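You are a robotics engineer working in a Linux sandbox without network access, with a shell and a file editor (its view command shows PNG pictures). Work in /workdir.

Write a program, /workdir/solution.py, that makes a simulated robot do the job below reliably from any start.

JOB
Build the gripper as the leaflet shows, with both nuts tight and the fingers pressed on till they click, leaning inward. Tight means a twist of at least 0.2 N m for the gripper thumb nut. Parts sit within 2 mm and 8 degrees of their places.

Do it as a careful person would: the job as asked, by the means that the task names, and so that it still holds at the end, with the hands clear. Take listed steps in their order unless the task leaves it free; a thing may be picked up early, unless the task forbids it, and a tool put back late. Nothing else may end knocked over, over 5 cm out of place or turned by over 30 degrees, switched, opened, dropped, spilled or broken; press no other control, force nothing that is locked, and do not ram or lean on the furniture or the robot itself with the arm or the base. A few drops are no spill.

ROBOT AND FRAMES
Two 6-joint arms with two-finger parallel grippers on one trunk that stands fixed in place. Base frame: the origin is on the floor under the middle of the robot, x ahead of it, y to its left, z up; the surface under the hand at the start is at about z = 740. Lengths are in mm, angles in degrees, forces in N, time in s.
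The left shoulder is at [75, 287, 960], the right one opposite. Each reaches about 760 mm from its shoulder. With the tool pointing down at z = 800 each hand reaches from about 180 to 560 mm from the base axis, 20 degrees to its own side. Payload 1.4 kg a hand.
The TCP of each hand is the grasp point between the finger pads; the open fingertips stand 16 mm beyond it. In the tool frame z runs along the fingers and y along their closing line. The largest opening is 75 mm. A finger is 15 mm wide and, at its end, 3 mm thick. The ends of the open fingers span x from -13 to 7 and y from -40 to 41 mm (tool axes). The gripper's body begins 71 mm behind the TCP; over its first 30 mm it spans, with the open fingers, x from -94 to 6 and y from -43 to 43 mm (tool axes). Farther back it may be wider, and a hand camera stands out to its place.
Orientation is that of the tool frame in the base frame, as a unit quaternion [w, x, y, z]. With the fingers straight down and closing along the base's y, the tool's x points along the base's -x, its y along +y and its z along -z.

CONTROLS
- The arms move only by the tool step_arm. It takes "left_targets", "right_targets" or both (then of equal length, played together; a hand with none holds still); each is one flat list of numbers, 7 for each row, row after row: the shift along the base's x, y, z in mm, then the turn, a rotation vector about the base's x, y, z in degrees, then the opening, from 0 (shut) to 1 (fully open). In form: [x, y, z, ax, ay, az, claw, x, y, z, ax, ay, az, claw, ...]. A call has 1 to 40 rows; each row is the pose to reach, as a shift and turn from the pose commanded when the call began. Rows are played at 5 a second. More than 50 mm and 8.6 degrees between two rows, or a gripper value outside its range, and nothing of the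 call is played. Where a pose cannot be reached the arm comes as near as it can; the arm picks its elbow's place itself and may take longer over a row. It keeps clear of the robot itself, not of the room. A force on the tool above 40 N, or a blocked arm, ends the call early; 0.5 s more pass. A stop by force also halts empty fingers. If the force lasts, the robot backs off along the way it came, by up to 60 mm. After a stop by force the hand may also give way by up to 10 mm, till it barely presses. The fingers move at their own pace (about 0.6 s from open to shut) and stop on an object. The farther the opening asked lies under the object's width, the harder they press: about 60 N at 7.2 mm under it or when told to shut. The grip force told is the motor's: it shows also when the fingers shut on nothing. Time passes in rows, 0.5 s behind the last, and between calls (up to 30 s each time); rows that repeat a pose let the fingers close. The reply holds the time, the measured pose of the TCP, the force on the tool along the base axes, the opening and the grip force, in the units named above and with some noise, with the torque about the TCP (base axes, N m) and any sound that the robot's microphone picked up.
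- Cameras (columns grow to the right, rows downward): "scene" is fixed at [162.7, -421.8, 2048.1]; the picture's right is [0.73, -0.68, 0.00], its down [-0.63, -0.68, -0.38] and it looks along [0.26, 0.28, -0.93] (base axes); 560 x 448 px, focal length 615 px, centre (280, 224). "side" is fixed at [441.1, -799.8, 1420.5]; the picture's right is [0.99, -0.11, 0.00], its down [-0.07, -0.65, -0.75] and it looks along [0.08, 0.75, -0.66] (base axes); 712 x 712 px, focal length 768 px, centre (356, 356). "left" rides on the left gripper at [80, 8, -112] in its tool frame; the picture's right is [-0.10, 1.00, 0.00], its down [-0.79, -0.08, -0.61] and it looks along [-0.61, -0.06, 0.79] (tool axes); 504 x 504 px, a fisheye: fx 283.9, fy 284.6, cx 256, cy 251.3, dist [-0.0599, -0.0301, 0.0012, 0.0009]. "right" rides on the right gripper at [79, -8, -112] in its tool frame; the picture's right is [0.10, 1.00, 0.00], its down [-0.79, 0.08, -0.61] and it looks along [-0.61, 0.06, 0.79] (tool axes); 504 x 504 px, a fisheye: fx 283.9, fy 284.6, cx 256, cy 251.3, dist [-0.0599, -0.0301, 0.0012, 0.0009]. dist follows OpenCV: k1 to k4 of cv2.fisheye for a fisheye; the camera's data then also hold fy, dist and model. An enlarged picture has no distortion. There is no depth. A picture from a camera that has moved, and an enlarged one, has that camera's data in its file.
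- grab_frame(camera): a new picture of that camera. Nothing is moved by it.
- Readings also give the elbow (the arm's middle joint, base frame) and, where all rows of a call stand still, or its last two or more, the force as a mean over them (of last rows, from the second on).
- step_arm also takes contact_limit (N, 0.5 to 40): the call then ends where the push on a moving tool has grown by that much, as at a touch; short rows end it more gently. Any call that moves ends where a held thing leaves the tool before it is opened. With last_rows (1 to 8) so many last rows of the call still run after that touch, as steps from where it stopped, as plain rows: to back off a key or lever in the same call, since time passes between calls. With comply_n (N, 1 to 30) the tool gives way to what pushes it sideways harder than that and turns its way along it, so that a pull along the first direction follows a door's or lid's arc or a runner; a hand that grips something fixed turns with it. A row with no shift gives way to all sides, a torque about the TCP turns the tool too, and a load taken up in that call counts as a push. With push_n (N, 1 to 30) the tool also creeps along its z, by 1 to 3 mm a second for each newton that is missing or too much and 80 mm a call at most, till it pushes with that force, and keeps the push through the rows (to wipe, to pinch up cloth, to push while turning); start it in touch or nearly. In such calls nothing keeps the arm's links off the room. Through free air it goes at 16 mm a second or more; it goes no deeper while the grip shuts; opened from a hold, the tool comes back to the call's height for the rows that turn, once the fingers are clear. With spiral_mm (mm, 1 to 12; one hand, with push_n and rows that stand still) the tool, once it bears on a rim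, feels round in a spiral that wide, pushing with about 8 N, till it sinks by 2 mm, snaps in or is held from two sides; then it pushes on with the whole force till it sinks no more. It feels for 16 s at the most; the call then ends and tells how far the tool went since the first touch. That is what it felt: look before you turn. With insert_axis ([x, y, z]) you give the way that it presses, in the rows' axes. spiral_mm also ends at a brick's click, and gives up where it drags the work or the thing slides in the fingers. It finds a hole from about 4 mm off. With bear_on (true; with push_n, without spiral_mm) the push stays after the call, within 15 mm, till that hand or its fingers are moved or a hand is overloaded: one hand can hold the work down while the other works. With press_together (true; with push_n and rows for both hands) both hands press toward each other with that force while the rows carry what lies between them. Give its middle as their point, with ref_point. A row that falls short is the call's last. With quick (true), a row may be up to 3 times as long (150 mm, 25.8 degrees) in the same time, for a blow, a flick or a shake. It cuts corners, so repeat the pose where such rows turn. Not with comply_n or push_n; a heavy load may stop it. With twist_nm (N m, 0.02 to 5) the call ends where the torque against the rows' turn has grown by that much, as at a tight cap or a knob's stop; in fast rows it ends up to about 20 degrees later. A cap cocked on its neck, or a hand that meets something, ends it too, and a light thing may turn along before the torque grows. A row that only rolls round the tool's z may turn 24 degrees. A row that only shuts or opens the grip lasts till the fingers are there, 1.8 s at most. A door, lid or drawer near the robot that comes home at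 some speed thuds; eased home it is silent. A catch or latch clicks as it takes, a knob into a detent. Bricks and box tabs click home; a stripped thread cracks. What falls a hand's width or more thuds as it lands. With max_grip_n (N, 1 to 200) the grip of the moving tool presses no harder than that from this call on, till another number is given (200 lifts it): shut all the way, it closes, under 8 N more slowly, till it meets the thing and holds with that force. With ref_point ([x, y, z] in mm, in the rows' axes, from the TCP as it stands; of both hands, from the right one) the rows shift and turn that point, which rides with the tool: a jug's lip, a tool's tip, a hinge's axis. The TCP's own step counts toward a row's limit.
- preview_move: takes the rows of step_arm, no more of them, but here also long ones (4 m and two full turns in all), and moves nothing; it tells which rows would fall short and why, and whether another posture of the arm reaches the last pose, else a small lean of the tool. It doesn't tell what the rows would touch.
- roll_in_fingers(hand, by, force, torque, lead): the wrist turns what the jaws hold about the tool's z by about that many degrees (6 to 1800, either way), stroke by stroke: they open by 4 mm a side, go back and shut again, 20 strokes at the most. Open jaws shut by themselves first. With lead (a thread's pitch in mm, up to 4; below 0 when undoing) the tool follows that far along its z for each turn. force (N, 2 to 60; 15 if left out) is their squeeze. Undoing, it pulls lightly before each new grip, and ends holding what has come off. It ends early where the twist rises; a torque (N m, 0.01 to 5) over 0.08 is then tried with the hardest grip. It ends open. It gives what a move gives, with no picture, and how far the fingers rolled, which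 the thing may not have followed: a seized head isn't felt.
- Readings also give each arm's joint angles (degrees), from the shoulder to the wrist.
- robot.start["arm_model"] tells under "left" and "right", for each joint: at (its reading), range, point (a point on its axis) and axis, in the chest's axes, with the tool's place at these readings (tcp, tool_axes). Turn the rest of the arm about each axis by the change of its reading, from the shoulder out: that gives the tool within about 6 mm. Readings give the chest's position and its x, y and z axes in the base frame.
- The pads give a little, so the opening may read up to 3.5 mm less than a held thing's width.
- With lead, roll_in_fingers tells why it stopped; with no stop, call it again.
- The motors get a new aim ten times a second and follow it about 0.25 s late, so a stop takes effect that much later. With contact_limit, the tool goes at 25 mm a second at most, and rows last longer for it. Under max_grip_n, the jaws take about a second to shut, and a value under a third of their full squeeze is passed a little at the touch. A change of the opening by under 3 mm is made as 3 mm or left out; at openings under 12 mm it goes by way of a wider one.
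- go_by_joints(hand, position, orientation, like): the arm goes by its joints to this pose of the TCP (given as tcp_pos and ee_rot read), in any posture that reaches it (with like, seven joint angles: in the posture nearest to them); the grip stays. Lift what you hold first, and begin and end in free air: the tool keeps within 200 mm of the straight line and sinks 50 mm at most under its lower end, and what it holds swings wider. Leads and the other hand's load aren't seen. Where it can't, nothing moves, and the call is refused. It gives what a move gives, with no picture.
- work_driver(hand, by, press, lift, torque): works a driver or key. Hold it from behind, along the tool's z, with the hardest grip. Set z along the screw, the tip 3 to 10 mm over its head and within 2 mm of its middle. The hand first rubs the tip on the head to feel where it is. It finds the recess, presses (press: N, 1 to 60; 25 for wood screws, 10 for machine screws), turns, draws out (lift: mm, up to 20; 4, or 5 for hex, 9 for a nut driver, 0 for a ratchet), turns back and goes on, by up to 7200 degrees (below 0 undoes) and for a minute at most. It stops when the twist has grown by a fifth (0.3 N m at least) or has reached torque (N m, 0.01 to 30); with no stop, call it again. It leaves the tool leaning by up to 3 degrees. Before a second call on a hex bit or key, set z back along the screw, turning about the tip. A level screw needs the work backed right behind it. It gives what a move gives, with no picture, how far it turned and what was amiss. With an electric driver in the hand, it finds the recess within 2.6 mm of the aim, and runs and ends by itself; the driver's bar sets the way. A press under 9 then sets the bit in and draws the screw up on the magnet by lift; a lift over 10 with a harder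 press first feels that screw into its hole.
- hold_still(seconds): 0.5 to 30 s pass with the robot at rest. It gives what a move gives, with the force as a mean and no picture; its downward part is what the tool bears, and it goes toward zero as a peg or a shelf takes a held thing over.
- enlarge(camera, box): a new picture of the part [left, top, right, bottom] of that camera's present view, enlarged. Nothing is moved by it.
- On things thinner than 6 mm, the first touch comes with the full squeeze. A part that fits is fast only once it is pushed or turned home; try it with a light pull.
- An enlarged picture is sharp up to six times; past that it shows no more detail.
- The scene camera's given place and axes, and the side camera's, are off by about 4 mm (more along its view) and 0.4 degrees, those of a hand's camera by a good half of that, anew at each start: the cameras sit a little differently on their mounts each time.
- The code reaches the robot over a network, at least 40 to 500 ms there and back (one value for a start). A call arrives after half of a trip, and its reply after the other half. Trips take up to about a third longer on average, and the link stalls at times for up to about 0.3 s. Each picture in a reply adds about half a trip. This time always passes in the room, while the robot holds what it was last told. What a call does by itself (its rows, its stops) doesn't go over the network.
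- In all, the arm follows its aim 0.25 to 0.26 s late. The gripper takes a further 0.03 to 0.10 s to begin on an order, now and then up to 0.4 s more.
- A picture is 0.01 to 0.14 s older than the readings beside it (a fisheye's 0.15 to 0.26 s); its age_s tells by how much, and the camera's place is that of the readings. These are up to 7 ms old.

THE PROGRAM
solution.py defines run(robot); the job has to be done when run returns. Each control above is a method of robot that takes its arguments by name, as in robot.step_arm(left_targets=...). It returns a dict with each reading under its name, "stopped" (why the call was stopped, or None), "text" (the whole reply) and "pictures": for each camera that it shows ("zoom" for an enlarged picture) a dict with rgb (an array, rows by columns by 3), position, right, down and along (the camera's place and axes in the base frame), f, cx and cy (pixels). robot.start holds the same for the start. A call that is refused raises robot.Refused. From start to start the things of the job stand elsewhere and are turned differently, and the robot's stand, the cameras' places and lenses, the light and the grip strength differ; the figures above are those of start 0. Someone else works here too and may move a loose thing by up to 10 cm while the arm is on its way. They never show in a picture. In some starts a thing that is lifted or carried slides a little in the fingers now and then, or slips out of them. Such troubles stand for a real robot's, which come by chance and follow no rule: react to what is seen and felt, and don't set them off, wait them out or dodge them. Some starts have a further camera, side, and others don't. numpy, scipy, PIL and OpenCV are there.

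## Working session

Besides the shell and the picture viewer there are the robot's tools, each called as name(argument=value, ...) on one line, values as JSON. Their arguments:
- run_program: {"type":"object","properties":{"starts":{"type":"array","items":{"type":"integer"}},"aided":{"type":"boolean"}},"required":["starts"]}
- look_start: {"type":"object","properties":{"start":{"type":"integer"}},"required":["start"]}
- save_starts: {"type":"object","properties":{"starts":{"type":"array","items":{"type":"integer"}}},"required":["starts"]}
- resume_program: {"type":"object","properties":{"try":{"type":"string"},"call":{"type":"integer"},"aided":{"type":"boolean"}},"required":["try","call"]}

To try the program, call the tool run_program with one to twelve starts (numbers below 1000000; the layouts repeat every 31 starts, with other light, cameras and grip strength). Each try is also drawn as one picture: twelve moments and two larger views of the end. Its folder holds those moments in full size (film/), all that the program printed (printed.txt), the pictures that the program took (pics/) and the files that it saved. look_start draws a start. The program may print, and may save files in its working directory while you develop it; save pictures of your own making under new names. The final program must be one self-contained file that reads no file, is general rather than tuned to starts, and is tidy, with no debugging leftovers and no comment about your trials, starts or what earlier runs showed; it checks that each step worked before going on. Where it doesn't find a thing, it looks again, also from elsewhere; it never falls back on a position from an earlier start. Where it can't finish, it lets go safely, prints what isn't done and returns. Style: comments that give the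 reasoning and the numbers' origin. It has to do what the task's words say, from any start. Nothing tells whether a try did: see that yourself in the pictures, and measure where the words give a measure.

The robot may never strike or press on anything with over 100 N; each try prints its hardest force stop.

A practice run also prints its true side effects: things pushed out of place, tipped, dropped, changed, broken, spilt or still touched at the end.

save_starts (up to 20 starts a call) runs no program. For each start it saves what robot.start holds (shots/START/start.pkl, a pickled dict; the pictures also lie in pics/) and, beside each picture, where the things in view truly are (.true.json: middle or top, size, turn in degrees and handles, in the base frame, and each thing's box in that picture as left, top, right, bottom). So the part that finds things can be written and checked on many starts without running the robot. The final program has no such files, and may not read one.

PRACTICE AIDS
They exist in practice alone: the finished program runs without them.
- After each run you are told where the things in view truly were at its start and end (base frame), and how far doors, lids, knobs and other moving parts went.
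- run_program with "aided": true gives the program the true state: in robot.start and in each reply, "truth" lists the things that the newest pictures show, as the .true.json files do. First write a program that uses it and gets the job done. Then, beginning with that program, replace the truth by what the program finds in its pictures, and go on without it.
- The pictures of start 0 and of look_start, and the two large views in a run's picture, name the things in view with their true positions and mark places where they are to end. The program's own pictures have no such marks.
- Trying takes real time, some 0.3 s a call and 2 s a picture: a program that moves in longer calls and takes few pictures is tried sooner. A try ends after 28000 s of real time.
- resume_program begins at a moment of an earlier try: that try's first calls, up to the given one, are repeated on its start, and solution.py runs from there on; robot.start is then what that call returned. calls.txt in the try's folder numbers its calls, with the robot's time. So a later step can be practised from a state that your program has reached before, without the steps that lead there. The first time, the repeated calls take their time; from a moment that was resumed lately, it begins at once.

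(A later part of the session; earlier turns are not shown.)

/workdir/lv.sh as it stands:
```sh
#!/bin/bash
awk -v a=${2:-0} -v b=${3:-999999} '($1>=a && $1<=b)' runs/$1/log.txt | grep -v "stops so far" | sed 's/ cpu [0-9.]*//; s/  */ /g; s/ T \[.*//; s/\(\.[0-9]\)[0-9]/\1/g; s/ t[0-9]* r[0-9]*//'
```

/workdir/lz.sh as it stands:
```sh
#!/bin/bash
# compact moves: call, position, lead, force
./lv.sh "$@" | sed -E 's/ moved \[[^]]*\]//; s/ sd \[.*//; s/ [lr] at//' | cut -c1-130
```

View /workdir/runs/035_start1014/film.png

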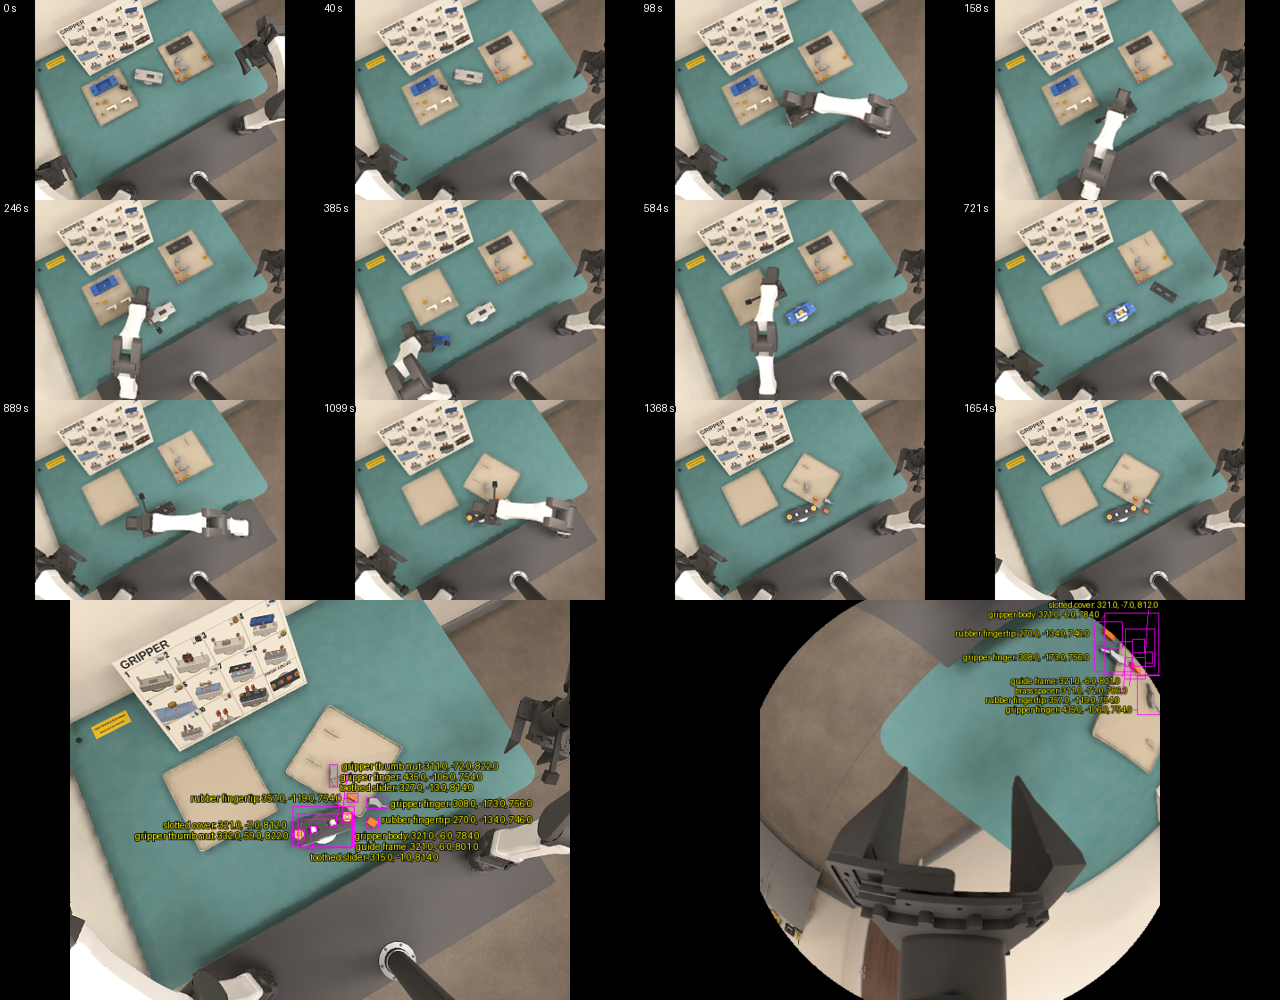

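```bash
cd /workdir; ls runs | tail -8; ./lz.sh 035_start1014 1015 1080 | cut -c1-220
```

```text
033_start1008
034_start1008
035_start1009
035_start1010
035_start1012
035_start1013
035_start1014
035_start1016
1015 [319.0 61.0 832.9] aim+ [0.1 -0.0 -0.0] lead [-2.4 -0.4 -5.9] p 0.0 w 24.6 F [-2.0 -5.4 1.5]
1015 more 2187.8 0.1 [-2.0 -5.4 1.5]
1016 [319.6 61.1 833.3] aim+ [0.0 0.0 -0.1] lead [-3.2 -0.4 -6.4] p 0.0 w 24.4 F [-0.5 0.6 0.5]
1016 more 2191.0 0.1 [-0.5 0.6 0.5]
1017 [319.2 60.8 832.5] aim+ [0.0 -0.0 -0.0] lead [-2.3 -0.6 -5.6] p 0.0 w 24.2 F [-2.7 -6.1 0.2]
1017 more 2194.0 0.2 [-2.7 -6.1 0.2]
1018 [319.1 61.1 832.5] aim+ [0.0 0.0 -0.1] lead [-2.4 -0.7 -5.7] p 0.0 w 24.1 F [-1.8 -5.2 -0.5]
1018 more 2196.4 0.3 [-1.8 -5.2 -0.5]
1019 [319.2 61.2 832.3] aim+ [0.0 0.0 -0.1] lead [-3.0 -0.4 -5.5] p 0.0 w 24.1 F [-3.7 -9.4 0.1]
1019 more 2199.5 0.2 [-3.7 -9.4 0.1]
1020 [319.5 61.3 832.3] aim+ [0.0 0.0 -0.1] lead [-3.2 -0.7 -5.6] p 0.0 w 24.1 F [-2.7 -10.6 1.1]
1020 more 2202.5 0.2 [-2.7 -10.6 1.1]
1021 [319.6 61.4 832.5] aim+ [0.0 -0.0 -0.0] lead [-3.3 -0.9 -5.8] p 0.0 w 24.1 F [-0.7 -5.9 1.3]
1021 more 2204.4 0.4 [-0.7 -5.9 1.3]
1022 [320.6 62.2 832.6] aim+ [0.0 -0.0 -0.1] lead [-5.9 -0.4 -6.0] p 0.0 w 24.1 F [2.9 1.9 2.8]
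1022 more 2208.1 0.3 [2.9 1.9 2.8]
1023 [320.6 61.6 832.2] aim+ [0.1 -0.0 -0.0] lead [-4.8 -0.7 -5.6] p 0.0 w 24.1 F [-1.7 -6.2 0.7]
1023 more 2209.8 0.4 [-1.7 -6.2 0.7]
1024 [321.0 61.7 832.3] aim+ [2.4 -0.2 -0.4] lead [-3.1 -0.8 -6.2] p 0.0 w 24.1 F [-3.5 -6.6 1.6]
1025 [321.0 61.4 831.0] aim+ [0.0 0.0 0.0] lead [-2.3 -1.0 -4.8] p 0.0 w 40.1 F [-2.0 -4.2 0.4]
1026 [320.9 61.4 831.4] aim+ [0.4 0.7 13.8] lead [-1.6 -0.5 7.9] p 0.0 w 40.1 F [3.2 4.5 -0.4]
1027 [320.6 61.3 839.9] aim+ [-0.0 -0.4 9.6] lead [-2.1 -0.6 8.3] p 0.0 w 40.1 F [1.9 4.6 -1.9]
1028 [319.5 59.5 848.2] aim+ [0.5 -0.7 9.2] lead [-0.8 0.7 9.3] p 0.0 w 40.1 F [0.4 1.1 -2.3]
1029 [320.7 62.1 869.1] aim+ [1.5 1.4 17.7] lead [-0.7 0.1 6.2] p 0.0 w 40.1 F [3.9 6.9 -0.2]
1030 m258 body +8 q 0.6 n 216 d [-5.1 0.5 0.2 0.0 -0.0 -6.1]
1030 m259 nut +0 q 0.7 n 75 d [0.2 0.0 -0.2 0.0 0.0 -0.0]
1030 NUT END [0.0 0.1 -7.6] 2209.8 body [314.1 -5.0] 83.5
1030 CHECKPOINT 1030 step 10 nut 2
1030 PLAN nut right cost 0.0 width 25.3 goal 0 tilt 0.0 0.3
1032 [436.7 -242.6 803.2] aim+ [123.7 -312.0 -78.7] lead [-2.6 -1.1 -7.8] p 0.0 w 40.1 F [0.2 0.2 1.9]
1033 m260 nut +0 q 0.6 n 96 d [-0.0 -0.3 -0.0 -0.0 0.0 -0.0]
1034 [435.2 -243.2 794.8] aim+ [-1.4 -0.5 -8.0] lead [-2.3 -1.2 -6.4] p 0.0 w 40.1 F [-2.5 0.4 2.3]
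1035 [434.9 -242.7 786.9] aim+ [-1.0 -0.2 -8.0] lead [-2.6 -1.5 -6.3] p 0.0 w 40.1 F [-2.2 0.2 2.9]
1036 [433.2 -243.2 779.9] aim+ [-0.7 -0.5 -5.4] lead [-1.7 -1.5 -4.6] p 0.0 w 40.1 F [0.5 1.4 1.6]
1037 m261 nut +0 q 0.5 n 96 d [0.4 -0.0 0.1 -0.0 -0.0 0.0]
1038 [430.7 -244.1 771.3] aim+ [1.3 0.0 -7.5] lead [-0.0 -0.9 -4.5] p 0.0 w 40.1 F [-0.8 0.3 2.0]
1039 [434.2 -243.4 769.0] aim+ [1.8 0.2 -2.4] lead [-1.7 -1.4 -4.8] p 0.0 w 40.1 F [-0.2 1.4 1.0]
1040 [434.7 -243.3 768.6] aim+ [-0.2 -0.1 -1.5] lead [-2.2 -1.6 -5.8] p 0.0 w 40.1 F [-0.7 1.1 1.2]
1041 [433.2 -243.8 765.8] aim+ [-0.5 -0.2 -1.0] lead [-0.2 -1.1 -3.5] p 0.5 w 40.1 F [-6.5 -1.2 1.0]
1042 [433.1 -243.7 765.7] aim+ [0.4 0.0 0.0] lead [0.0 -1.2 -3.4] p 0.0 w 40.1 F [-2.3 -0.5 1.5]
1043 [433.8 -244.0 765.4] aim+ [0.5 0.0 0.0] lead [-1.2 -1.0 -3.7] p 0.0 w 40.1 F [1.6 1.1 -1.4]
1044 [433.8 -244.0 765.1] aim+ [-0.1 1.0 -1.5] lead [-1.3 -0.2 -4.9] p 0.0 w 40.1 F [-2.3 -1.1 1.9]
1045 [434.2 -244.1 764.7] aim+ [-0.0 0.2 -1.5] lead [-1.8 0.2 -6.1] p 0.8 w 40.1 F [-2.4 -0.3 1.9]
1046 [434.9 -244.1 764.9] aim+ [4.3 0.1 7.4] lead [1.8 -0.0 0.7] p 1.7 w 40.1 F [4.5 1.6 -1.6]
1047 [433.7 -243.9 764.9] aim+ [0.0 0.0 0.0] lead [4.7 0.5 1.1] p 0.0 w 27.4 F [3.9 1.4 0.6]
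1048 [433.2 -244.0 765.1] aim+ [0.5 0.1 6.1] lead [5.7 0.5 6.8] p 0.0 w 27.4 F [1.7 0.0 -4.4]
1049 [433.8 -243.6 768.7] aim+ [-0.0 -0.1 9.9] lead [4.9 -0.3 12.6] p 0.0 w 27.4 F [5.9 3.0 -6.7]
1050 [433.7 -243.5 783.4] aim+ [-0.7 -0.6 14.2] lead [3.9 -0.8 11.9] p 0.0 w 27.5 F [2.0 0.7 -5.5]
1051 [432.4 -243.9 792.6] aim+ [-0.2 -0.6 11.3] lead [4.5 -0.9 13.9] p 0.0 w 27.6 F [-0.6 0.0 -5.1]
1052 m262 nut +0 held q 0.6 n 94 d [1.0 0.1 -0.2 -0.7 -1.4 0.2]
1052 CHECKPOINT 1052 held nut
1053 [278.6 -116.3 872.2] aim+ [-169.9 133.6 67.5] lead [-2.7 -0.4 1.9] p 0.0 w 25.6 F [3.1 2.3 -0.8]
1054 m263 body +9 q 0.7 n 264 d [0.0 0.6 0.9 0.0 -0.0 -0.1]
1054 m264 slider +0 q 0.6 n 108 d [0.0 0.0 -0.0 -0.0 0.0 -0.0]
1054 m265 slider +0 q 0.6 n 106 d [-0.1 -0.1 0.0 -0.1 -0.1 0.0]
1055 m266 nut +0 held q 0.3 n 96 d [-0.7 -0.0 -4.2 0.2 -0.3 -0.1]
1056 [305.8 -73.5 881.8] aim+ [29.5 46.4 7.6] lead [-0.6 1.8 -0.8] p 0.0 w 25.6 F [-1.6 -4.3 -0.6]
1057 [307.9 -70.9 878.1] aim+ [0.7 0.1 -9.4] lead [-1.9 -0.0 -5.8] p 0.0 w 25.6 F [0.3 -0.6 1.5]
1058 [307.1 -72.0 870.8] aim+ [-0.6 -0.9 -6.9] lead [-1.6 -0.0 -5.2] p 0.0 w 25.6 F [0.7 -0.1 1.7]
1059 [307.0 -72.2 867.7] aim+ [1.3 1.4 4.9] lead [-0.1 1.4 2.5] p 0.0 w 25.6 F [2.9 3.4 -0.7]
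1060 m267 nut +0 held q 0.4 n 96 d [0.0 -0.1 0.1 -0.1 -0.4 -0.1]
1060 m268 body +9 q 0.6 n 196 d [0.6 -0.4 0.2 -0.0 -0.1 -0.1]
1061 [306.6 -72.0 860.3] aim+ [-0.2 -0.9 -13.1] lead [-0.8 1.1 -3.2] p 0.0 w 25.6 F [-2.3 -2.8 1.1]
1062 [306.8 -71.8 858.6] aim+ [0.4 -0.0 -1.6] lead [-0.2 0.4 -3.1] p 0.0 w 25.6 F [0.1 -1.4 0.3]
1063 m269 nut +0 held q 0.4 n 96 d [0.0 -0.0 0.1 0.2 -0.1 -0.0]
1063 m270 body +9 q 0.6 n 172 d [0.0 -0.3 -0.3 -0.0 -0.0 -0.1]
1064 [307.0 -71.3 856.7] aim+ [0.8 0.4 -1.5] lead [-0.4 -0.3 -3.5] p 0.0 w 25.6 F [0.1 0.0 1.0]
1065 [307.0 -71.3 856.7] aim+ [0.1 -0.3 -0.7] lead [-0.3 -0.6 -4.3] p 0.0 w 25.6 F [-0.7 -0.9 1.0]
1066 [306.5 -71.3 854.5] aim+ [0.1 -0.4 -0.7] lead [-0.2 -0.2 -2.6] p 0.7 w 25.6 F [-1.9 -1.6 0.9]
1067 [307.2 -70.6 854.5] aim+ [0.7 -0.3 0.0] lead [0.3 -0.7 -2.2] p 0.0 w 25.6 F [0.9 1.5 0.9]
1068 [306.5 -72.5 853.8] aim+ [-1.1 -2.8 -0.0] lead [0.7 -0.7 -1.1] p 0.0 w 25.6 F [-3.8 -3.9 -0.6]
1069 [306.6 -72.6 852.9] aim+ [1.6 1.7 -1.4] lead [1.6 0.4 -1.8] p 0.0 w 25.6 F [-2.3 -3.1 1.0]
1070 [306.7 -72.4 851.4] aim+ [0.2 0.2 -1.5] lead [1.9 0.4 -1.8] p 0.0 w 25.6 F [1.3 1.5 0.7]
1071 [306.8 -72.5 850.1] aim+ [0.3 0.3 -1.5] lead [2.0 0.9 -2.0] p 0.0 w 25.6 F [-3.1 -1.0 0.4]
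1072 [307.5 -71.8 848.8] aim+ [-0.0 0.0 -1.5] lead [1.3 0.1 -2.2] p 0.0 w 25.6 F [-1.9 -0.5 1.3]
1073 [307.6 -71.7 848.4] aim+ [-0.2 -0.2 -1.5] lead [1.2 -0.2 -3.3] p 0.0 w 25.6 F [0.6 0.5 2.1]
1074 [307.6 -71.7 848.3] aim+ [-0.2 -0.3 -1.4] lead [0.9 -0.5 -4.7] p 0.8 w 25.6 F [-0.1 0.4 3.3]
1075 [307.6 -71.6 848.3] aim+ [-0.2 -0.2 -1.4] lead [0.6 -0.8 -6.1] p 2.2 w 25.6 F [0.6 2.0 5.0]
1076 [307.6 -71.6 848.3] aim+ [-0.2 -0.3 -1.4] lead [0.3 -1.1 -7.6] p 3.5 w 25.6 F [0.2 2.3 6.1]
1077 m271 nut +0 held q 0.5 n 96 d [-0.0 -0.0 0.0 0.2 0.3 -0.0]
1077 m272 body +9 q 0.6 n 149 d [-0.0 -0.1 -0.0 -0.0 -0.0 0.0]
1077 touched nut [-1.0 -0.7 0.7 0.7 0.0 0.2]
1078 [305.9 -68.0 847.1] aim+ [0.4 -0.8 0.5] lead [1.5 -0.9 -7.6] p 5.0 w 25.6 F [1.2 0.9 6.3]
1079 [306.5 -68.7 847.4] aim+ [-1.0 0.1 6.6] lead [0.3 -0.4 -1.4] p 0.0 w 25.6 F [-0.3 0.1 0.9]
1079 CHECKPOINT 1079 stroke
1080 [306.7 -68.8 847.3] aim+ [0.0 0.0 0.0] lead [0.0 -0.3 -1.3] p 0.0 w 39.6 F [-0.8 -1.1 0.2]
```

```bash
cd /workdir; wc -l src/*; cat src/m_job.py
```

```text
      0 src/__pycache__
    104 src/a_geom.py
    193 src/b_shape.py
    234 src/c_view.py
    101 src/d_parts.py
     79 src/e_kin.py
     86 src/f_belief.py
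    388 src/g_arm.py
    100 src/h_grasp.py
     10 src/header.txt
    163 src/i_scene.py
    226 src/j_plan.py
    324 src/k_skill.py
    290 src/l_find.py
    500 src/m_job.py
   2798 total
from l_find import *
# ---------------------------------------------------------------------------------------------
# The job
# ---------------------------------------------------------------------------------------------
BENCH = (320.0, 0.0)      # here both hands reach all of the gripper with their tools upright
SLIDER_X = 26.0           # where the leaflet shows the sliders' posts
THREAD, PITCH = 7.4, 1.25      # a nut rests this far over the cover till its thread takes
FULL_TURN = 360 * THREAD / PITCH + 60      # with what the hand loses to play in its strokes
# The wrist's friction reads as 0.1 N m, so the 0.2 N m that are asked for are safely passed at this
# reading. Not far beyond it, the whole gripper turns on the mat.
TIGHT = 0.36
SEATED = doubts(0.3, 0.3, 0.2, 0.3, 0.3, 0.5)      # the play of a part in its seat
# The leaflet's steps in their order: the part, how many, what it goes on, its place in the frame of
# that, how far over this place the two first meet, and the most N that it is pressed on with.
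STEPS = [("servo", 1, "body", (-10, 0, 16), 24, 0),
         ("spacer", 2, "body", (STUD_X, 0, 40), 48.3, 0),
         ("frame", 1, "body", (0, 0, 52), 36.3, 0),
         ("pinion", 1, "servo", (10, 0, 42), 10.5, 0),
         ("slider", 2, "frame", (0, 0, 6), 10.5, 0),
         ("cover", 1, "body", (0, 0, 68.6), 20.2, 0),
         ("nut", 2, "body", (STUD_X, 0, 74.6 + THREAD), 13.7 - THREAD, 0),
         ("finger", 2, "slider", (0, 0, 18), 12.8, 32),
         ("tip", 2, "finger", (-8, 0, 36), 21, 22)]


class Seat:
    """The place of one part. side tells the body's two ends apart; part is what has been put there."""

    def __init__(self, scene, side, name, mate, offset, entry, push):
        self.scene, self.side, self.name, self.mate_name = scene, side, name, mate
        self.offset, self.entry, self.push = np.array(offset, float), entry, push
        # From this height a part drops home by itself, or is guided well enough to be pressed on.
        self.enough = entry - 4 if push else min(4.5, entry - 3)
        self.alike, self.part, self.arm, self.has_clicked, self.turned = np.eye(4), None, None, False, 0.0

    def built(self, name, side=1):
        return (self.scene.seats.get((name, side)) or self.scene.seats[name, 1]).part

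    @property
    def mate(self):
        return self.scene.body if self.mate_name == "body" else self.built(self.mate_name, self.side)

    @property
    def plain(self):
        body, mate = self.scene.body.pose, self.mate.pose
        if self.mate_name == "body":
            return body @ pose(self.offset * [self.side, 1, 1])
        if self.name == "pinion":
            # Square to the frame, its teeth take the sliders just where they belong.
            return pose(apply(mate, self.offset), self.built("frame").pose[:3, :3])
        if self.name == "slider":
            guide = mate @ level(*self.offset, 180 * (mate[:3, 0] @ body[:3, 0] * self.side < 0))
            gear = inv(guide) @ self.built("pinion").pose
            # The first one's teeth go between the pinion's; the second has to mirror the first.
            twin = self.built("slider", -self.side)
            out = (gear[0, 3] - (inv(guide) @ twin.pose)[0, 3] if twin
                   else SLIDER_X - PINION_RADIUS * np.radians(wrap(yaw_of(gear), 22.5)))
            return guide @ level(gear[0, 3] + out, 0, 0)
        return mate @ pose(self.offset)

    @property
    def pose(self):
        return self.plain @ self.alike

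    @property
    def alikes(self):
        return [alike for alike in KINDS[self.name].alike if alike[2, 2] > 0]

    def miss(self, thing):
        return thing.pose[:3, 3] - self.plain[:3, 3]

    def guides(self, thing):
        """Whether the thing is far enough in to go nowhere else."""
        return norm(self.miss(thing)[:2]) < 2 and self.miss(thing)[2] < self.entry - 3.5


def orient(scene, arm):
    """At first the hand may be 30 mm from where it is read. A wide view of all things ties it to them."""
    tray = scene.trays[arm.side < 0]
    park(scene, arm.other)
    for x, z in ((400, 960), (470, 890)):
        turn = rot(Z * 20 * arm.side * (z < 900)) @ rot(Y * 170)
        travel(scene, arm, within_reach(arm, pose((x, 0.8 * tray.pose[1, 3], z), turn)), MOST_OPENING)
        if not arm.is_calibrated:
            scene.calibrate_mount(arm)
        if not scene.measure(arm.camera, [arm.shoot()], tray, scene.things, loose=1.0, least=0.2):
            raise NotSeen("the trays aren't seen from the hand")
    if not arm.is_calibrated:
        raise NotSeen(f"the {arm.hand} jaws aren't seen")


def get_ready(scene):
    first = scene.onlookers[0]
    places = guess_trays(first, first.shoot())
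    middle = np.mean([place[1, 3] for place in places])
    # A wall stands 600 mm to the left of the trays' middle, and a forearm needs 150 mm.
    scene.fixtures = KEEP_OUT + [(WALL, level(0, middle + 585, MAT_Z))]
    for arm in scene.arms:
        arm.set_park(np.clip(arm.side * middle + 450 - abs(arm.chain.shoulder[1]), 40, 175))
    survey(scene)
    for arm in scene.arms:
        if not arm.is_calibrated:
            scene.calibrate_mount(arm)
        orient(scene, arm)


def bring(scene, name, goals, rise):
    """Gets a loose part into a hand that can take it to one of the goals. Tells the last transfer."""
    things = [thing for thing in scene.children(None) if thing.name == name]
    if not things:
        raise NotSeen(f"no {name} is seen")
    # One that has come to lie on the body has to go first.
    things = [thing for thing in things if corners_of(thing)[:, 2].min() > MAT_Z + 20] or things
    for _ in range(5):
        transfers = [plan(scene, thing, goals, rise) for thing in things]
        transfer = min(filter(None, transfers), key=lambda transfer: transfer.cost, default=None)
        if transfer is None:
            for thing in things:
                thing.lose()
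            raise Trouble(f"neither hand can take the {name}")
        thing, things = transfer.thing, [transfer.thing]
        note("PLAN", thing.name, transfer.arm.hand, "cost", transfer.cost, "width", transfer.width, "goal", transfer.goal, "tilt", tilt_of(thing.pose @ transfer.alike @ transfer.grasp), tilt_of(transfer.place @ transfer.grasp))
        grip(scene, transfer)
        lift(scene, transfer.arm, thing)
        if transfer.goal is not None:
            return transfer
        set_down(scene, transfer.arm, thing, transfer.place)
    raise Trouble(f"the {name} doesn't come to lie as planned")


def fetch_body(scene):
    """Sets it on the bench, if it isn't there and can still be gripped from above."""
    body = scene.body
    is_there = norm(body.pose[:2, 3] - BENCH) < 45 and abs(wrap(yaw_of(body.pose) - 90, 180)) < 50
    goals = [level(*BENCH, MAT_Z, yaw) for yaw in (90, -90)]
    if body.is_lost or not is_there and (not scene.children(body) or plan(scene, body, goals, 10)):
        transfer = bring(scene, "body", goals, 10)
        set_down(scene, transfer.arm, body, transfer.place)


def take(scene, seat):
    transfer = bring(scene, seat.name, [seat.plain @ alike for alike in seat.alikes], seat.entry)
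    seat.arm, seat.alike, seat.has_clicked = transfer.arm, seat.alikes[transfer.goal], False
    mark(scene, "held " + seat.name)
    return transfer.thing


def take_again(scene, seat):
    """Grips the part where it has stuck."""
    thing = seat.part
    transfer = plan(scene, thing, [seat.plain @ alike for alike in seat.alikes], 0)
    if transfer is None:
        raise Trouble(f"neither hand can take the {seat.name}")
    grip(scene, transfer)
    seat.part, seat.arm = None, transfer.arm
    check_grip(scene, seat.arm, thing)
    seat.alike = min(seat.alikes, key=lambda alike: norm(gap(seat.plain @ alike, thing.pose)[3:]))
    return thing


def put_in(scene, seat, thing):
    arm = seat.arm
    arm.heard.clear()

    def has_clicked():
        seat.has_clicked |= any("snap" in line or "click" in line for line in arm.heard)
        return seat.has_clicked

    free = fit_in(scene, arm, thing, seat)
    if seat.push:
        press_home(arm, seat.push, has_clicked)
        has_clicked()
    arm.relax(free)
    seat.part = thing
    release(scene, arm, thing, scene.body, seat.pose, np.zeros((6, 6)), SEATED)


def look_at_seat(scene, seat, unlike=None):
    """Measures the part in its seat; with unlike, from another side than that tool pose does."""
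    arm, thing = seat.arm, seat.part
    if unlike is not None or norm((arm.pose - seat.pose)[:2, 3]) > 50:
        park(scene, arm.other)
        tool = viewpoint(arm, seat.pose[:3, 3], top_of_body(scene) + JAW_END + 22, unlike)
        travel(scene, arm, arm.pose if tool is None else tool, MOST_OPENING)
    survey_body(scene, arm)
    stray = doubts(0.3, 0.3, max(4, seat.entry / 3), 1.5, 1.5, 1.5) + running(scene, thing, 2 * (seat.name in SLIDING))
    picture = arm.zoom(corners_of(thing, 22))
    fit = scene.measure(arm.camera, [picture], thing, stray=stray, least=LEAST_QUALITY)
    if seat.miss(thing)[2] < -1.5:
        # Nothing lies deeper than its seat, so the fit has taken other edges for the part's own.
        thing.hand_over(scene.body, seat.pose, np.zeros((6, 6)), SEATED)
        fit = scene.measure(arm.camera, [picture], thing, least=LEAST_QUALITY)
    return fit


def is_seated(scene, seat):
    """The job allows 2 mm. One view can't tell a rise from a shift, so a doubtful one gets a second."""
    thing, is_seen = seat.part, False
    for unlike, most in ((None, 1.0), (seat.arm.pose, 1.5)):
        is_seen |= bool(look_at_seat(scene, seat, unlike))
        miss = seat.miss(thing)
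        note("BUILT", thing.name, is_seen, gap(seat.pose, thing.pose), seat.has_clicked)
        # A slider may run with the pinion, but the second must not be a tooth (4.7 mm) off the first.
        may_run = seat.name == "slider" and seat.built("slider", -seat.side) is None
        if is_seen and miss[2] < most and norm(miss[:2]) < (4 if may_run else 2.3):
            return True
    if not is_seen:
        seat.part = None
        thing.lose()
        raise NotSeen(f"the {seat.name} isn't seen in its place")
    return False


def build_in(scene, seat):
    if seat.part is None:
        put_in(scene, seat, take(scene, seat))
    for tries_left in (2, 1, 0):
        # A finger that looks home but wasn't heard to click gets one more push.
        if is_seated(scene, seat) and (seat.name != "finger" or seat.has_clicked or tries_left < 2):
            return
        if tries_left:
            thing = take_again(scene, seat)
            if not seat.guides(thing):
                lift(scene, seat.arm, thing)
            put_in(scene, seat, thing)
    raise Trouble(f"the {seat.name} doesn't sit right")


# ----- the nuts

def nut_grip(seat, yaw, height):
    """The upright tool with its jaws' ends that far over a nut's seat."""
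    return level(*seat.plain[:3, 3], yaw) @ pose((PAD_X, 0, height + JAW_END), rot(Y * 180))


def stroke_range(seat):
    """The yaws at the two ends of the longest clockwise stroke that the arm can make there."""
    yaws = np.arange(0, -720, -5.0)
    fine = seat.arm.strain(np.array([nut_grip(seat, yaw, 8) for yaw in yaws])) < 2
    runs = np.split(np.arange(len(yaws)), np.flatnonzero(np.diff(fine)) + 1)
    longest = max(runs, key=lambda run: len(run) * fine[run[0]])
    if not fine[longest[0]] or len(longest) < 12:
        raise Trouble("the hand can't turn the nut there")
    return yaws[longest[0]], max(yaws[longest[-1]], yaws[longest[0]] - 240)


def turn_nut(seat, by, pace=1.0, **options):
    """Clockwise about the stud. Tells if the twist stopped it."""
    arm = seat.arm
    start, count = arm.pose, int(np.ceil(by / (0.9 * ROW_DEGREES * pace)))
    try:
        arm.follow([shifted(turned(start, -Z * angle, seat.plain[:3, 3]), -Z * PITCH * angle / 360)
                    for angle in np.linspace(0, by, count + 1)[1:]], pace=pace, **options)
    except Stopped:
        return True
    finally:
        seat.turned += wrap(yaw_of(start) - yaw_of(arm.pose) - 130) + 130
    return False


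def start_nut(scene, seat):
    """Sets a nut on its stud and gives it the first turn while the push lasts."""
    nut = take(scene, seat)
    first, last = stroke_range(seat)
    seat.alike = min(seat.alikes, key=lambda alike: norm(gap(seat.plain @ alike @ inv(nut.local),
                                                             nut_grip(seat, first - 8, 0))[3:]))
    free = fit_in(scene, seat.arm, nut, seat)
    seat.turned = 0.0
    turn_nut(seat, first - last - 16)
    seat.arm.relax(free)
    seat.part = nut
    nut.hand_over(scene.body, shifted(seat.plain, -0.5 * Z), np.zeros((6, 6)), doubts(0.1, 0.1, 1, 0.3, 0.3, 0.01))


def look_at_nut(scene, seat):
    """Measures the nut and the body, which a tight nut may have dragged round with it."""
    arm, nut, body = seat.arm, seat.part, scene.body
    stud, rest = seat.plain[:3, 3], [thing for thing in scene.children(body) if thing is not nut]
    nut.blur(doubts(0.01, 0.01, 0.5, 0.01, 0.01, 0.01))
    body.blur(body.sliding(1, 1))
    picture = arm.zoom(corners_of(nut, 25))
    for drag in (0, 10, 10, 10, 10, 10):
        body.nominal = turned(body.nominal, -Z * drag, stud)
        stray = body.in_own_axes(doubts(4, 4, 0.05, 0.05, 0.05, 4), stud)
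        if scene.measure(arm.camera, [picture], body, rest, stray, LEAST_QUALITY, loose=0.1):
            break
    else:
        body.lose()
        raise NotSeen("the body isn't seen under the nut")
    # Once it has been seen to go down the thread, it can't have come off.
    is_on = seat.miss(nut)[2] < -1.5
    if not (scene.measure(arm.camera, [picture], nut, stray=doubts(0.01, 0.01, 2, 0.01, 0.01, 0.01)) or is_on):
        seat.part = None
        nut.lose()
        raise NotSeen("the nut isn't seen on its stud")
    # Turns that didn't take it down, as seen within 2 mm, don't count.
    seat.turned = min(seat.turned, 360 * (2 - seat.miss(nut)[2]) / PITCH)


def regrip_nut(scene, seat, first):
    """Opens, swings back to the yaw first, and shuts on the nut again."""
    arm, nut = seat.arm, seat.part
    over = seat.miss(nut)[2] + 16
    if norm((arm.pose - nut.pose)[:2, 3]) > 25:
        park(scene, arm.other)
        travel(scene, arm, nut_grip(seat, first, over + 15), 40)
    else:
        arm.open(40)
        arm.glide(shifted(arm.pose, Z * 12))
        back = (first + 30 - (yaw_of(arm.pose) - 180)) % 360 - 30
        yaws = np.linspace(first - back, first, int(abs(back) / (1.8 * ROW_DEGREES)) + 2)[1:]
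        arm.follow([nut_grip(seat, yaw, over) for yaw in yaws], pace=2)
    look_at_nut(scene, seat)
    arm.approach(nut_grip(seat, first, seat.miss(nut)[2] + 5), 0, 1.5)
    arm.shut(HARDEST_GRIP)
    note("NUT", seat.miss(nut), "body", scene.body.pose[:2, 3], yaw_of(scene.body.pose), arm.width)
    if not 20 < arm.width < 28:
        raise Trouble("the jaws missed the nut")


def tighten(seat):
    """Turns in short steps, and tells the most twist that was read over three of them."""
    free, twists, means = seat.arm.lead, [], []
    while len(twists) < 16 and max(means, default=0) < TIGHT + 0.07 and max(means[:-3], default=0) < TIGHT:
        turn_nut(seat, 3)
        twists.append(seat.arm.twist)
        means.append(sum(twists[-3:]) / 3)
        note("more", seat.turned, seat.arm.twist, seat.arm.force)
    seat.arm.relax(free)
    return max(means)


def run_down(seat, stroke):
    """One stroke down the thread. Tells if the nut may be at its end. A stop comes 0.25 s late, so
    that is neared slowly; and it isn't passed by much, lest the whole gripper be swung round."""
    fast = np.clip(FULL_TURN - 90 - seat.turned, 0, stroke)
    slow = min(stroke - fast, max(FULL_TURN + 50 - seat.turned - fast, 45))
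    is_stopped = any(turn_nut(seat, by, pace, twist_nm=0.25) for by, pace in ((fast, 2), (slow, 0.45)) if by > 5)
    note("stroke", is_stopped, seat.turned, seat.arm.twist, seat.arm.force)
    # A stop before the last turn comes from the arm's own friction.
    return is_stopped and is_down(seat) or seat.turned > FULL_TURN + 30


def is_down(seat):
    return seat.turned > FULL_TURN - 360 or seat.miss(seat.part)[2] < 1.5 - THREAD


def screw_on(scene, seat):
    if seat.part is None:
        start_nut(scene, seat)
    first, last = stroke_range(seat)
    is_snug, enough = False, TIGHT
    for _ in range(int(2 * FULL_TURN / (first - last)) + 4):
        mark(scene, "stroke")
        regrip_nut(scene, seat, first)
        if not is_snug:
            is_snug = run_down(seat, first - last)
        elif tighten(seat) > enough:
            break
        else:
            is_snug, enough = False, max(enough - 0.03, 0.31)
    else:
        raise Trouble("the nut doesn't get tight")
    let_go(seat.arm, 40, 35)
    look_at_nut(scene, seat)
    note("NUT END", seat.miss(seat.part), seat.turned, "body", scene.body.pose[:2, 3], yaw_of(scene.body.pose))
    if not is_down(seat):
        raise Trouble("the nut is tight before it is down")


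# ----- the last look

def centre_fingers(scene, seat):
    """Pressing on may have run the sliders along their guide. The jaws serve as a gauge: they shut
    on the two tips from outside, or open between them, to the width that these should have."""
    arm, body = seat.arm, scene.body
    tips = [seat.built("tip", side) for side in (1, -1)]
    tip_x = SLIDER_X + seat.offset[0]

    def tool(flip, height):
        return body.pose @ level(0, 0, tips[0].local[2, 3] + 26 + height, flip) @ pose(
            (PAD_X, 0, JAW_END), rot(Y * 180))

    flip = min((90, -90), key=lambda flip: arm.strain(tool(flip, 25)))
    for tries_left in (2, 1, 0):
        park(scene, arm.other)
        travel(scene, arm, tool(flip, 25), MOST_OPENING)
        survey_body(scene, arm)
        picture = arm.zoom(np.vstack([corners_of(tip, 15) for tip in tips]))
        for tip in tips:
            tip.blur(running(scene, tip, 1))
            scene.measure(arm.camera, [picture], tip)
        off = np.mean([abs(tip.local[0, 3]) for tip in tips]) - tip_x
        note("CENTRE", off, [tip.local[:3, 3] for tip in tips])
        if abs(off) < (0.8 if tries_left else 1.5):
            return
        if tries_left:
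            # A tip is 13.6 mm thick, and a jaw 3.4 mm where it meets one.
            gauge = 2 * tip_x + 13.6 if off > 0 else 2 * tip_x - 13.6 - 2 * 3.4
            clear = gauge + 2 * off + 6 * np.sign(off)
            arm.open(clear)
            arm.approach(tool(flip, -7), 11, 0.6)
            arm.approach(tool(flip, -7), 0, 0.4)
            arm.open(gauge)
            let_go(arm, gauge + 6 * np.sign(off), 30)
            for part in scene.children(body):
                if part.name in SLIDING:
                    part.nominal = shifted(part.nominal, -X * off * np.sign(part.local[0, 3]))
    raise Trouble("the sliders don't sit at their places")


# ----- when something goes wrong

def clear_hand(scene, arm):
    """Puts down what the hand still holds, opens it and takes it up."""
    for thing in scene.children(arm):
        for _ in range(3):
            try:
                arm.play([arm.aim], rest=3)
                put_aside(scene, arm, thing)
                break
            except Slipped:
                break
            except Trouble as trouble:
                print(f"  ({trouble})")
        arm.open(arm.held_width + 12 if arm.held_width else arm.opening)
        seats = [seat for seat in scene.seats.values() if seat.name == thing.name and seat.arm is arm
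                 and seat.part is None and norm(seat.miss(thing)[:2]) < 3]
        if seats:
            # Right over its seat, it may well have dropped into it.
            seats[0].part = thing
            thing.hand_over(scene.body, seats[0].pose, np.zeros((6, 6)), SEATED)
        else:
            thing.lose()
    if norm(gap(arm.pose, arm.parked)[:3]) > 40:
        let_go(arm, max(arm.opening, arm.width + 12), max(885 - lowest(arm.pose, arm.width)[0], 10))
        if scene.lost and not scene.trays[0].is_lost:
            arm.open(MOST_OPENING)
            search_from_hand(scene, arm)


def insist(scene, step, *arguments):
    """Does a step. After trouble it clears the hands, looks at all things anew and begins again."""
    troubles = (Trouble, scene.robot.Refused)
    for tries_left in range(5, -1, -1):
        try:
            return step(scene, *arguments)
        except troubles as trouble:
            print(trouble)
            note("TROUBLE", trouble)
            mark(scene, "trouble")
        for remedy in (*(partial(clear_hand, arm=arm) for arm in scene.arms), survey):
            try:
                remedy(scene)
            except troubles as trouble:
                print(f"  ({trouble})")
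                note("TROUBLE2", trouble)
    raise Trouble("it failed six times")


def mount(scene, seat):
    search_with_hands(scene)
    fetch_body(scene)
    for other in scene.seats.values():
        if other.part and other.part.parent is not scene.body:
            other.part = None
    for other in takewhile(lambda other: other is not seat, scene.seats.values()):
        if other.part is None:
            build_in(scene, other)
    (screw_on if seat.name == "nut" else build_in)(scene, seat)


def park_both(scene):
    for arm in scene.arms:
        park(scene, arm)


def agenda(scene):
    for name, count, *how in STEPS:
        for side in (1, -1)[:count]:
            scene.seats.setdefault((name, side), Seat(scene, side, name, *how))
    return ([("finding the parts", get_ready)]
            + [(f"{name} {1 + (side < 0)}", mount, seat) for (name, side), seat in scene.seats.items()]
            + [("centring the sliders", centre_fingers, scene.seats["tip", -1]), ("parking the hands", park_both)])


def work(scene, first=0):
    steps = agenda(scene)
    for number, (label, *step) in list(enumerate(steps))[first:]:
        mark(scene, "step %d %s" % (number, label))
        try:
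            insist(scene, *step)
        except Trouble:
            print("Not done:", ", ".join(label for label, *_ in steps[number:-1]))
            return
    print("The gripper is built.")


def mark(scene, label):
    passwc: src/__pycache__: Is a directory
```

```bash
cd /workdir; cat picmap.py; cat mont.py; cat ov.sh; ls runs/035_start1014 runs/035_start1014/film; grep -n "" runs/035_start1014/calls.txt | sed -n '1030,1058p' | cut -c1-200
```

```text
import glob,os,json,cv2,numpy as np
def files(run):
    calls=[int(l.split()[0]) for l in open('/workdir/runs/%s/calls.txt'%run) if l.split()[-1] in('enlarge','grab_frame')]
    fs=sorted((f for f in glob.glob('/workdir/runs/%s/pics/*.png'%run) if not os.path.basename(f).startswith('000_')),key=lambda f:int(os.path.basename(f).split('_')[0]))
    if len(calls)!=len(fs): print('picmap',len(calls),len(fs))
    return dict(zip(calls,fs))
def data(f):
    d=json.load(open(f[:-4]+'.json')); d['rgb']=cv2.cvtColor(cv2.imread(f),cv2.COLOR_BGR2RGB); return d
import cv2, numpy as np, sys
def montage(files, cols, out, scale=1.0, labels=None):
    ims=[cv2.imread(f) if isinstance(f,str) else f for f in files]
    h=max(i.shape[0] for i in ims); w=max(i.shape[1] for i in ims)
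    rows=(len(ims)+cols-1)//cols
    M=np.zeros((rows*h,cols*w,3),np.uint8)
    for k,i in enumerate(ims):
        r,c=divmod(k,cols); M[r*h:r*h+i.shape[0],c*w:c*w+i.shape[1]]=i
        if labels: cv2.putText(M,str(labels[k]),(c*w+4,r*h+18),0,0.6,(255,0,255),2)
    if scale!=1: M=cv2.resize(M,None,fx=scale,fy=scale,interpolation=cv2.INTER_AREA)
    cv2.imwrite(out,M)
if __name__=='__main__':
    montage(sys.argv[4:],int(sys.argv[1]),sys.argv[3],float(sys.argv[2]),[f.split('/')[-1] for f in sys.argv[4:]])
#!/bin/bash
# usage: ov.sh run cols scale n1 n2 ...
r=$1; c=$2; s=$3; shift 3; f=""; for n in "$@"; do f="$f runs/$r/ov/$(printf %04d $n).jpg"; done
python - $c $s $f <<'P'
import sys,cv2; sys.path.insert(0,'/workdir')
from mont import montage
ims=[cv2.resize(cv2.imread(f),(600,600),interpolation=cv2.INTER_AREA) for f in sys.argv[3:]]
montage(ims,int(sys.argv[1]),'/workdir/pics/m.png',float(sys.argv[2]))
P
runs/035_start1014:
calls.txt
ck
film
film.png
joints.txt
log.txt
ov
pics
printed.txt
solution.py

runs/035_start1014/film:
00_0s.png
01_40s.png
02_98s.png
03_158s.png
04_246s.png
05_385s.png
06_584s.png
07_721s.png
08_889s.png
09_1099s.png
10_1368s.png
11_1654s.png
1030:1030 1053.7 s enlarge
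1031:1031 1055.1 s go_by_joints
1032:1032 1060.2 s step_arm
1033:1033 1060.2 s enlarge
1034:1034 1061.1 s step_arm
1035:1035 1061.9 s step_arm
1036:1036 1062.7 s step_arm
1037:1037 1062.7 s enlarge
1038:1038 1063.6 s step_arm
1039:1039 1064.3 s step_arm
1040:1040 1065.1 s step_arm
1041:1041 1065.9 s step_arm
1042:1042 1066.7 s step_arm
1043:1043 1067.6 s step_arm
1044:1044 1068.4 s step_arm
1045:1045 1069.2 s step_arm
1046:1046 1070.0 s step_arm
1047:1047 1075.9 s step_arm
1048:1048 1076.7 s step_arm
1049:1049 1077.5 s step_arm
1050:1050 1078.2 s step_arm
1051:1051 1079.0 s step_arm
1052:1052 1079.1 s enlarge
1053:1053 1083.6 s step_arm
1054:1054 1083.7 s enlarge
1055:1055 1084.0 s enlarge
1056:1056 1085.7 s step_arm
1057:1057 1086.5 s step_arm
1058:1058 1087.3 s step_arm
```

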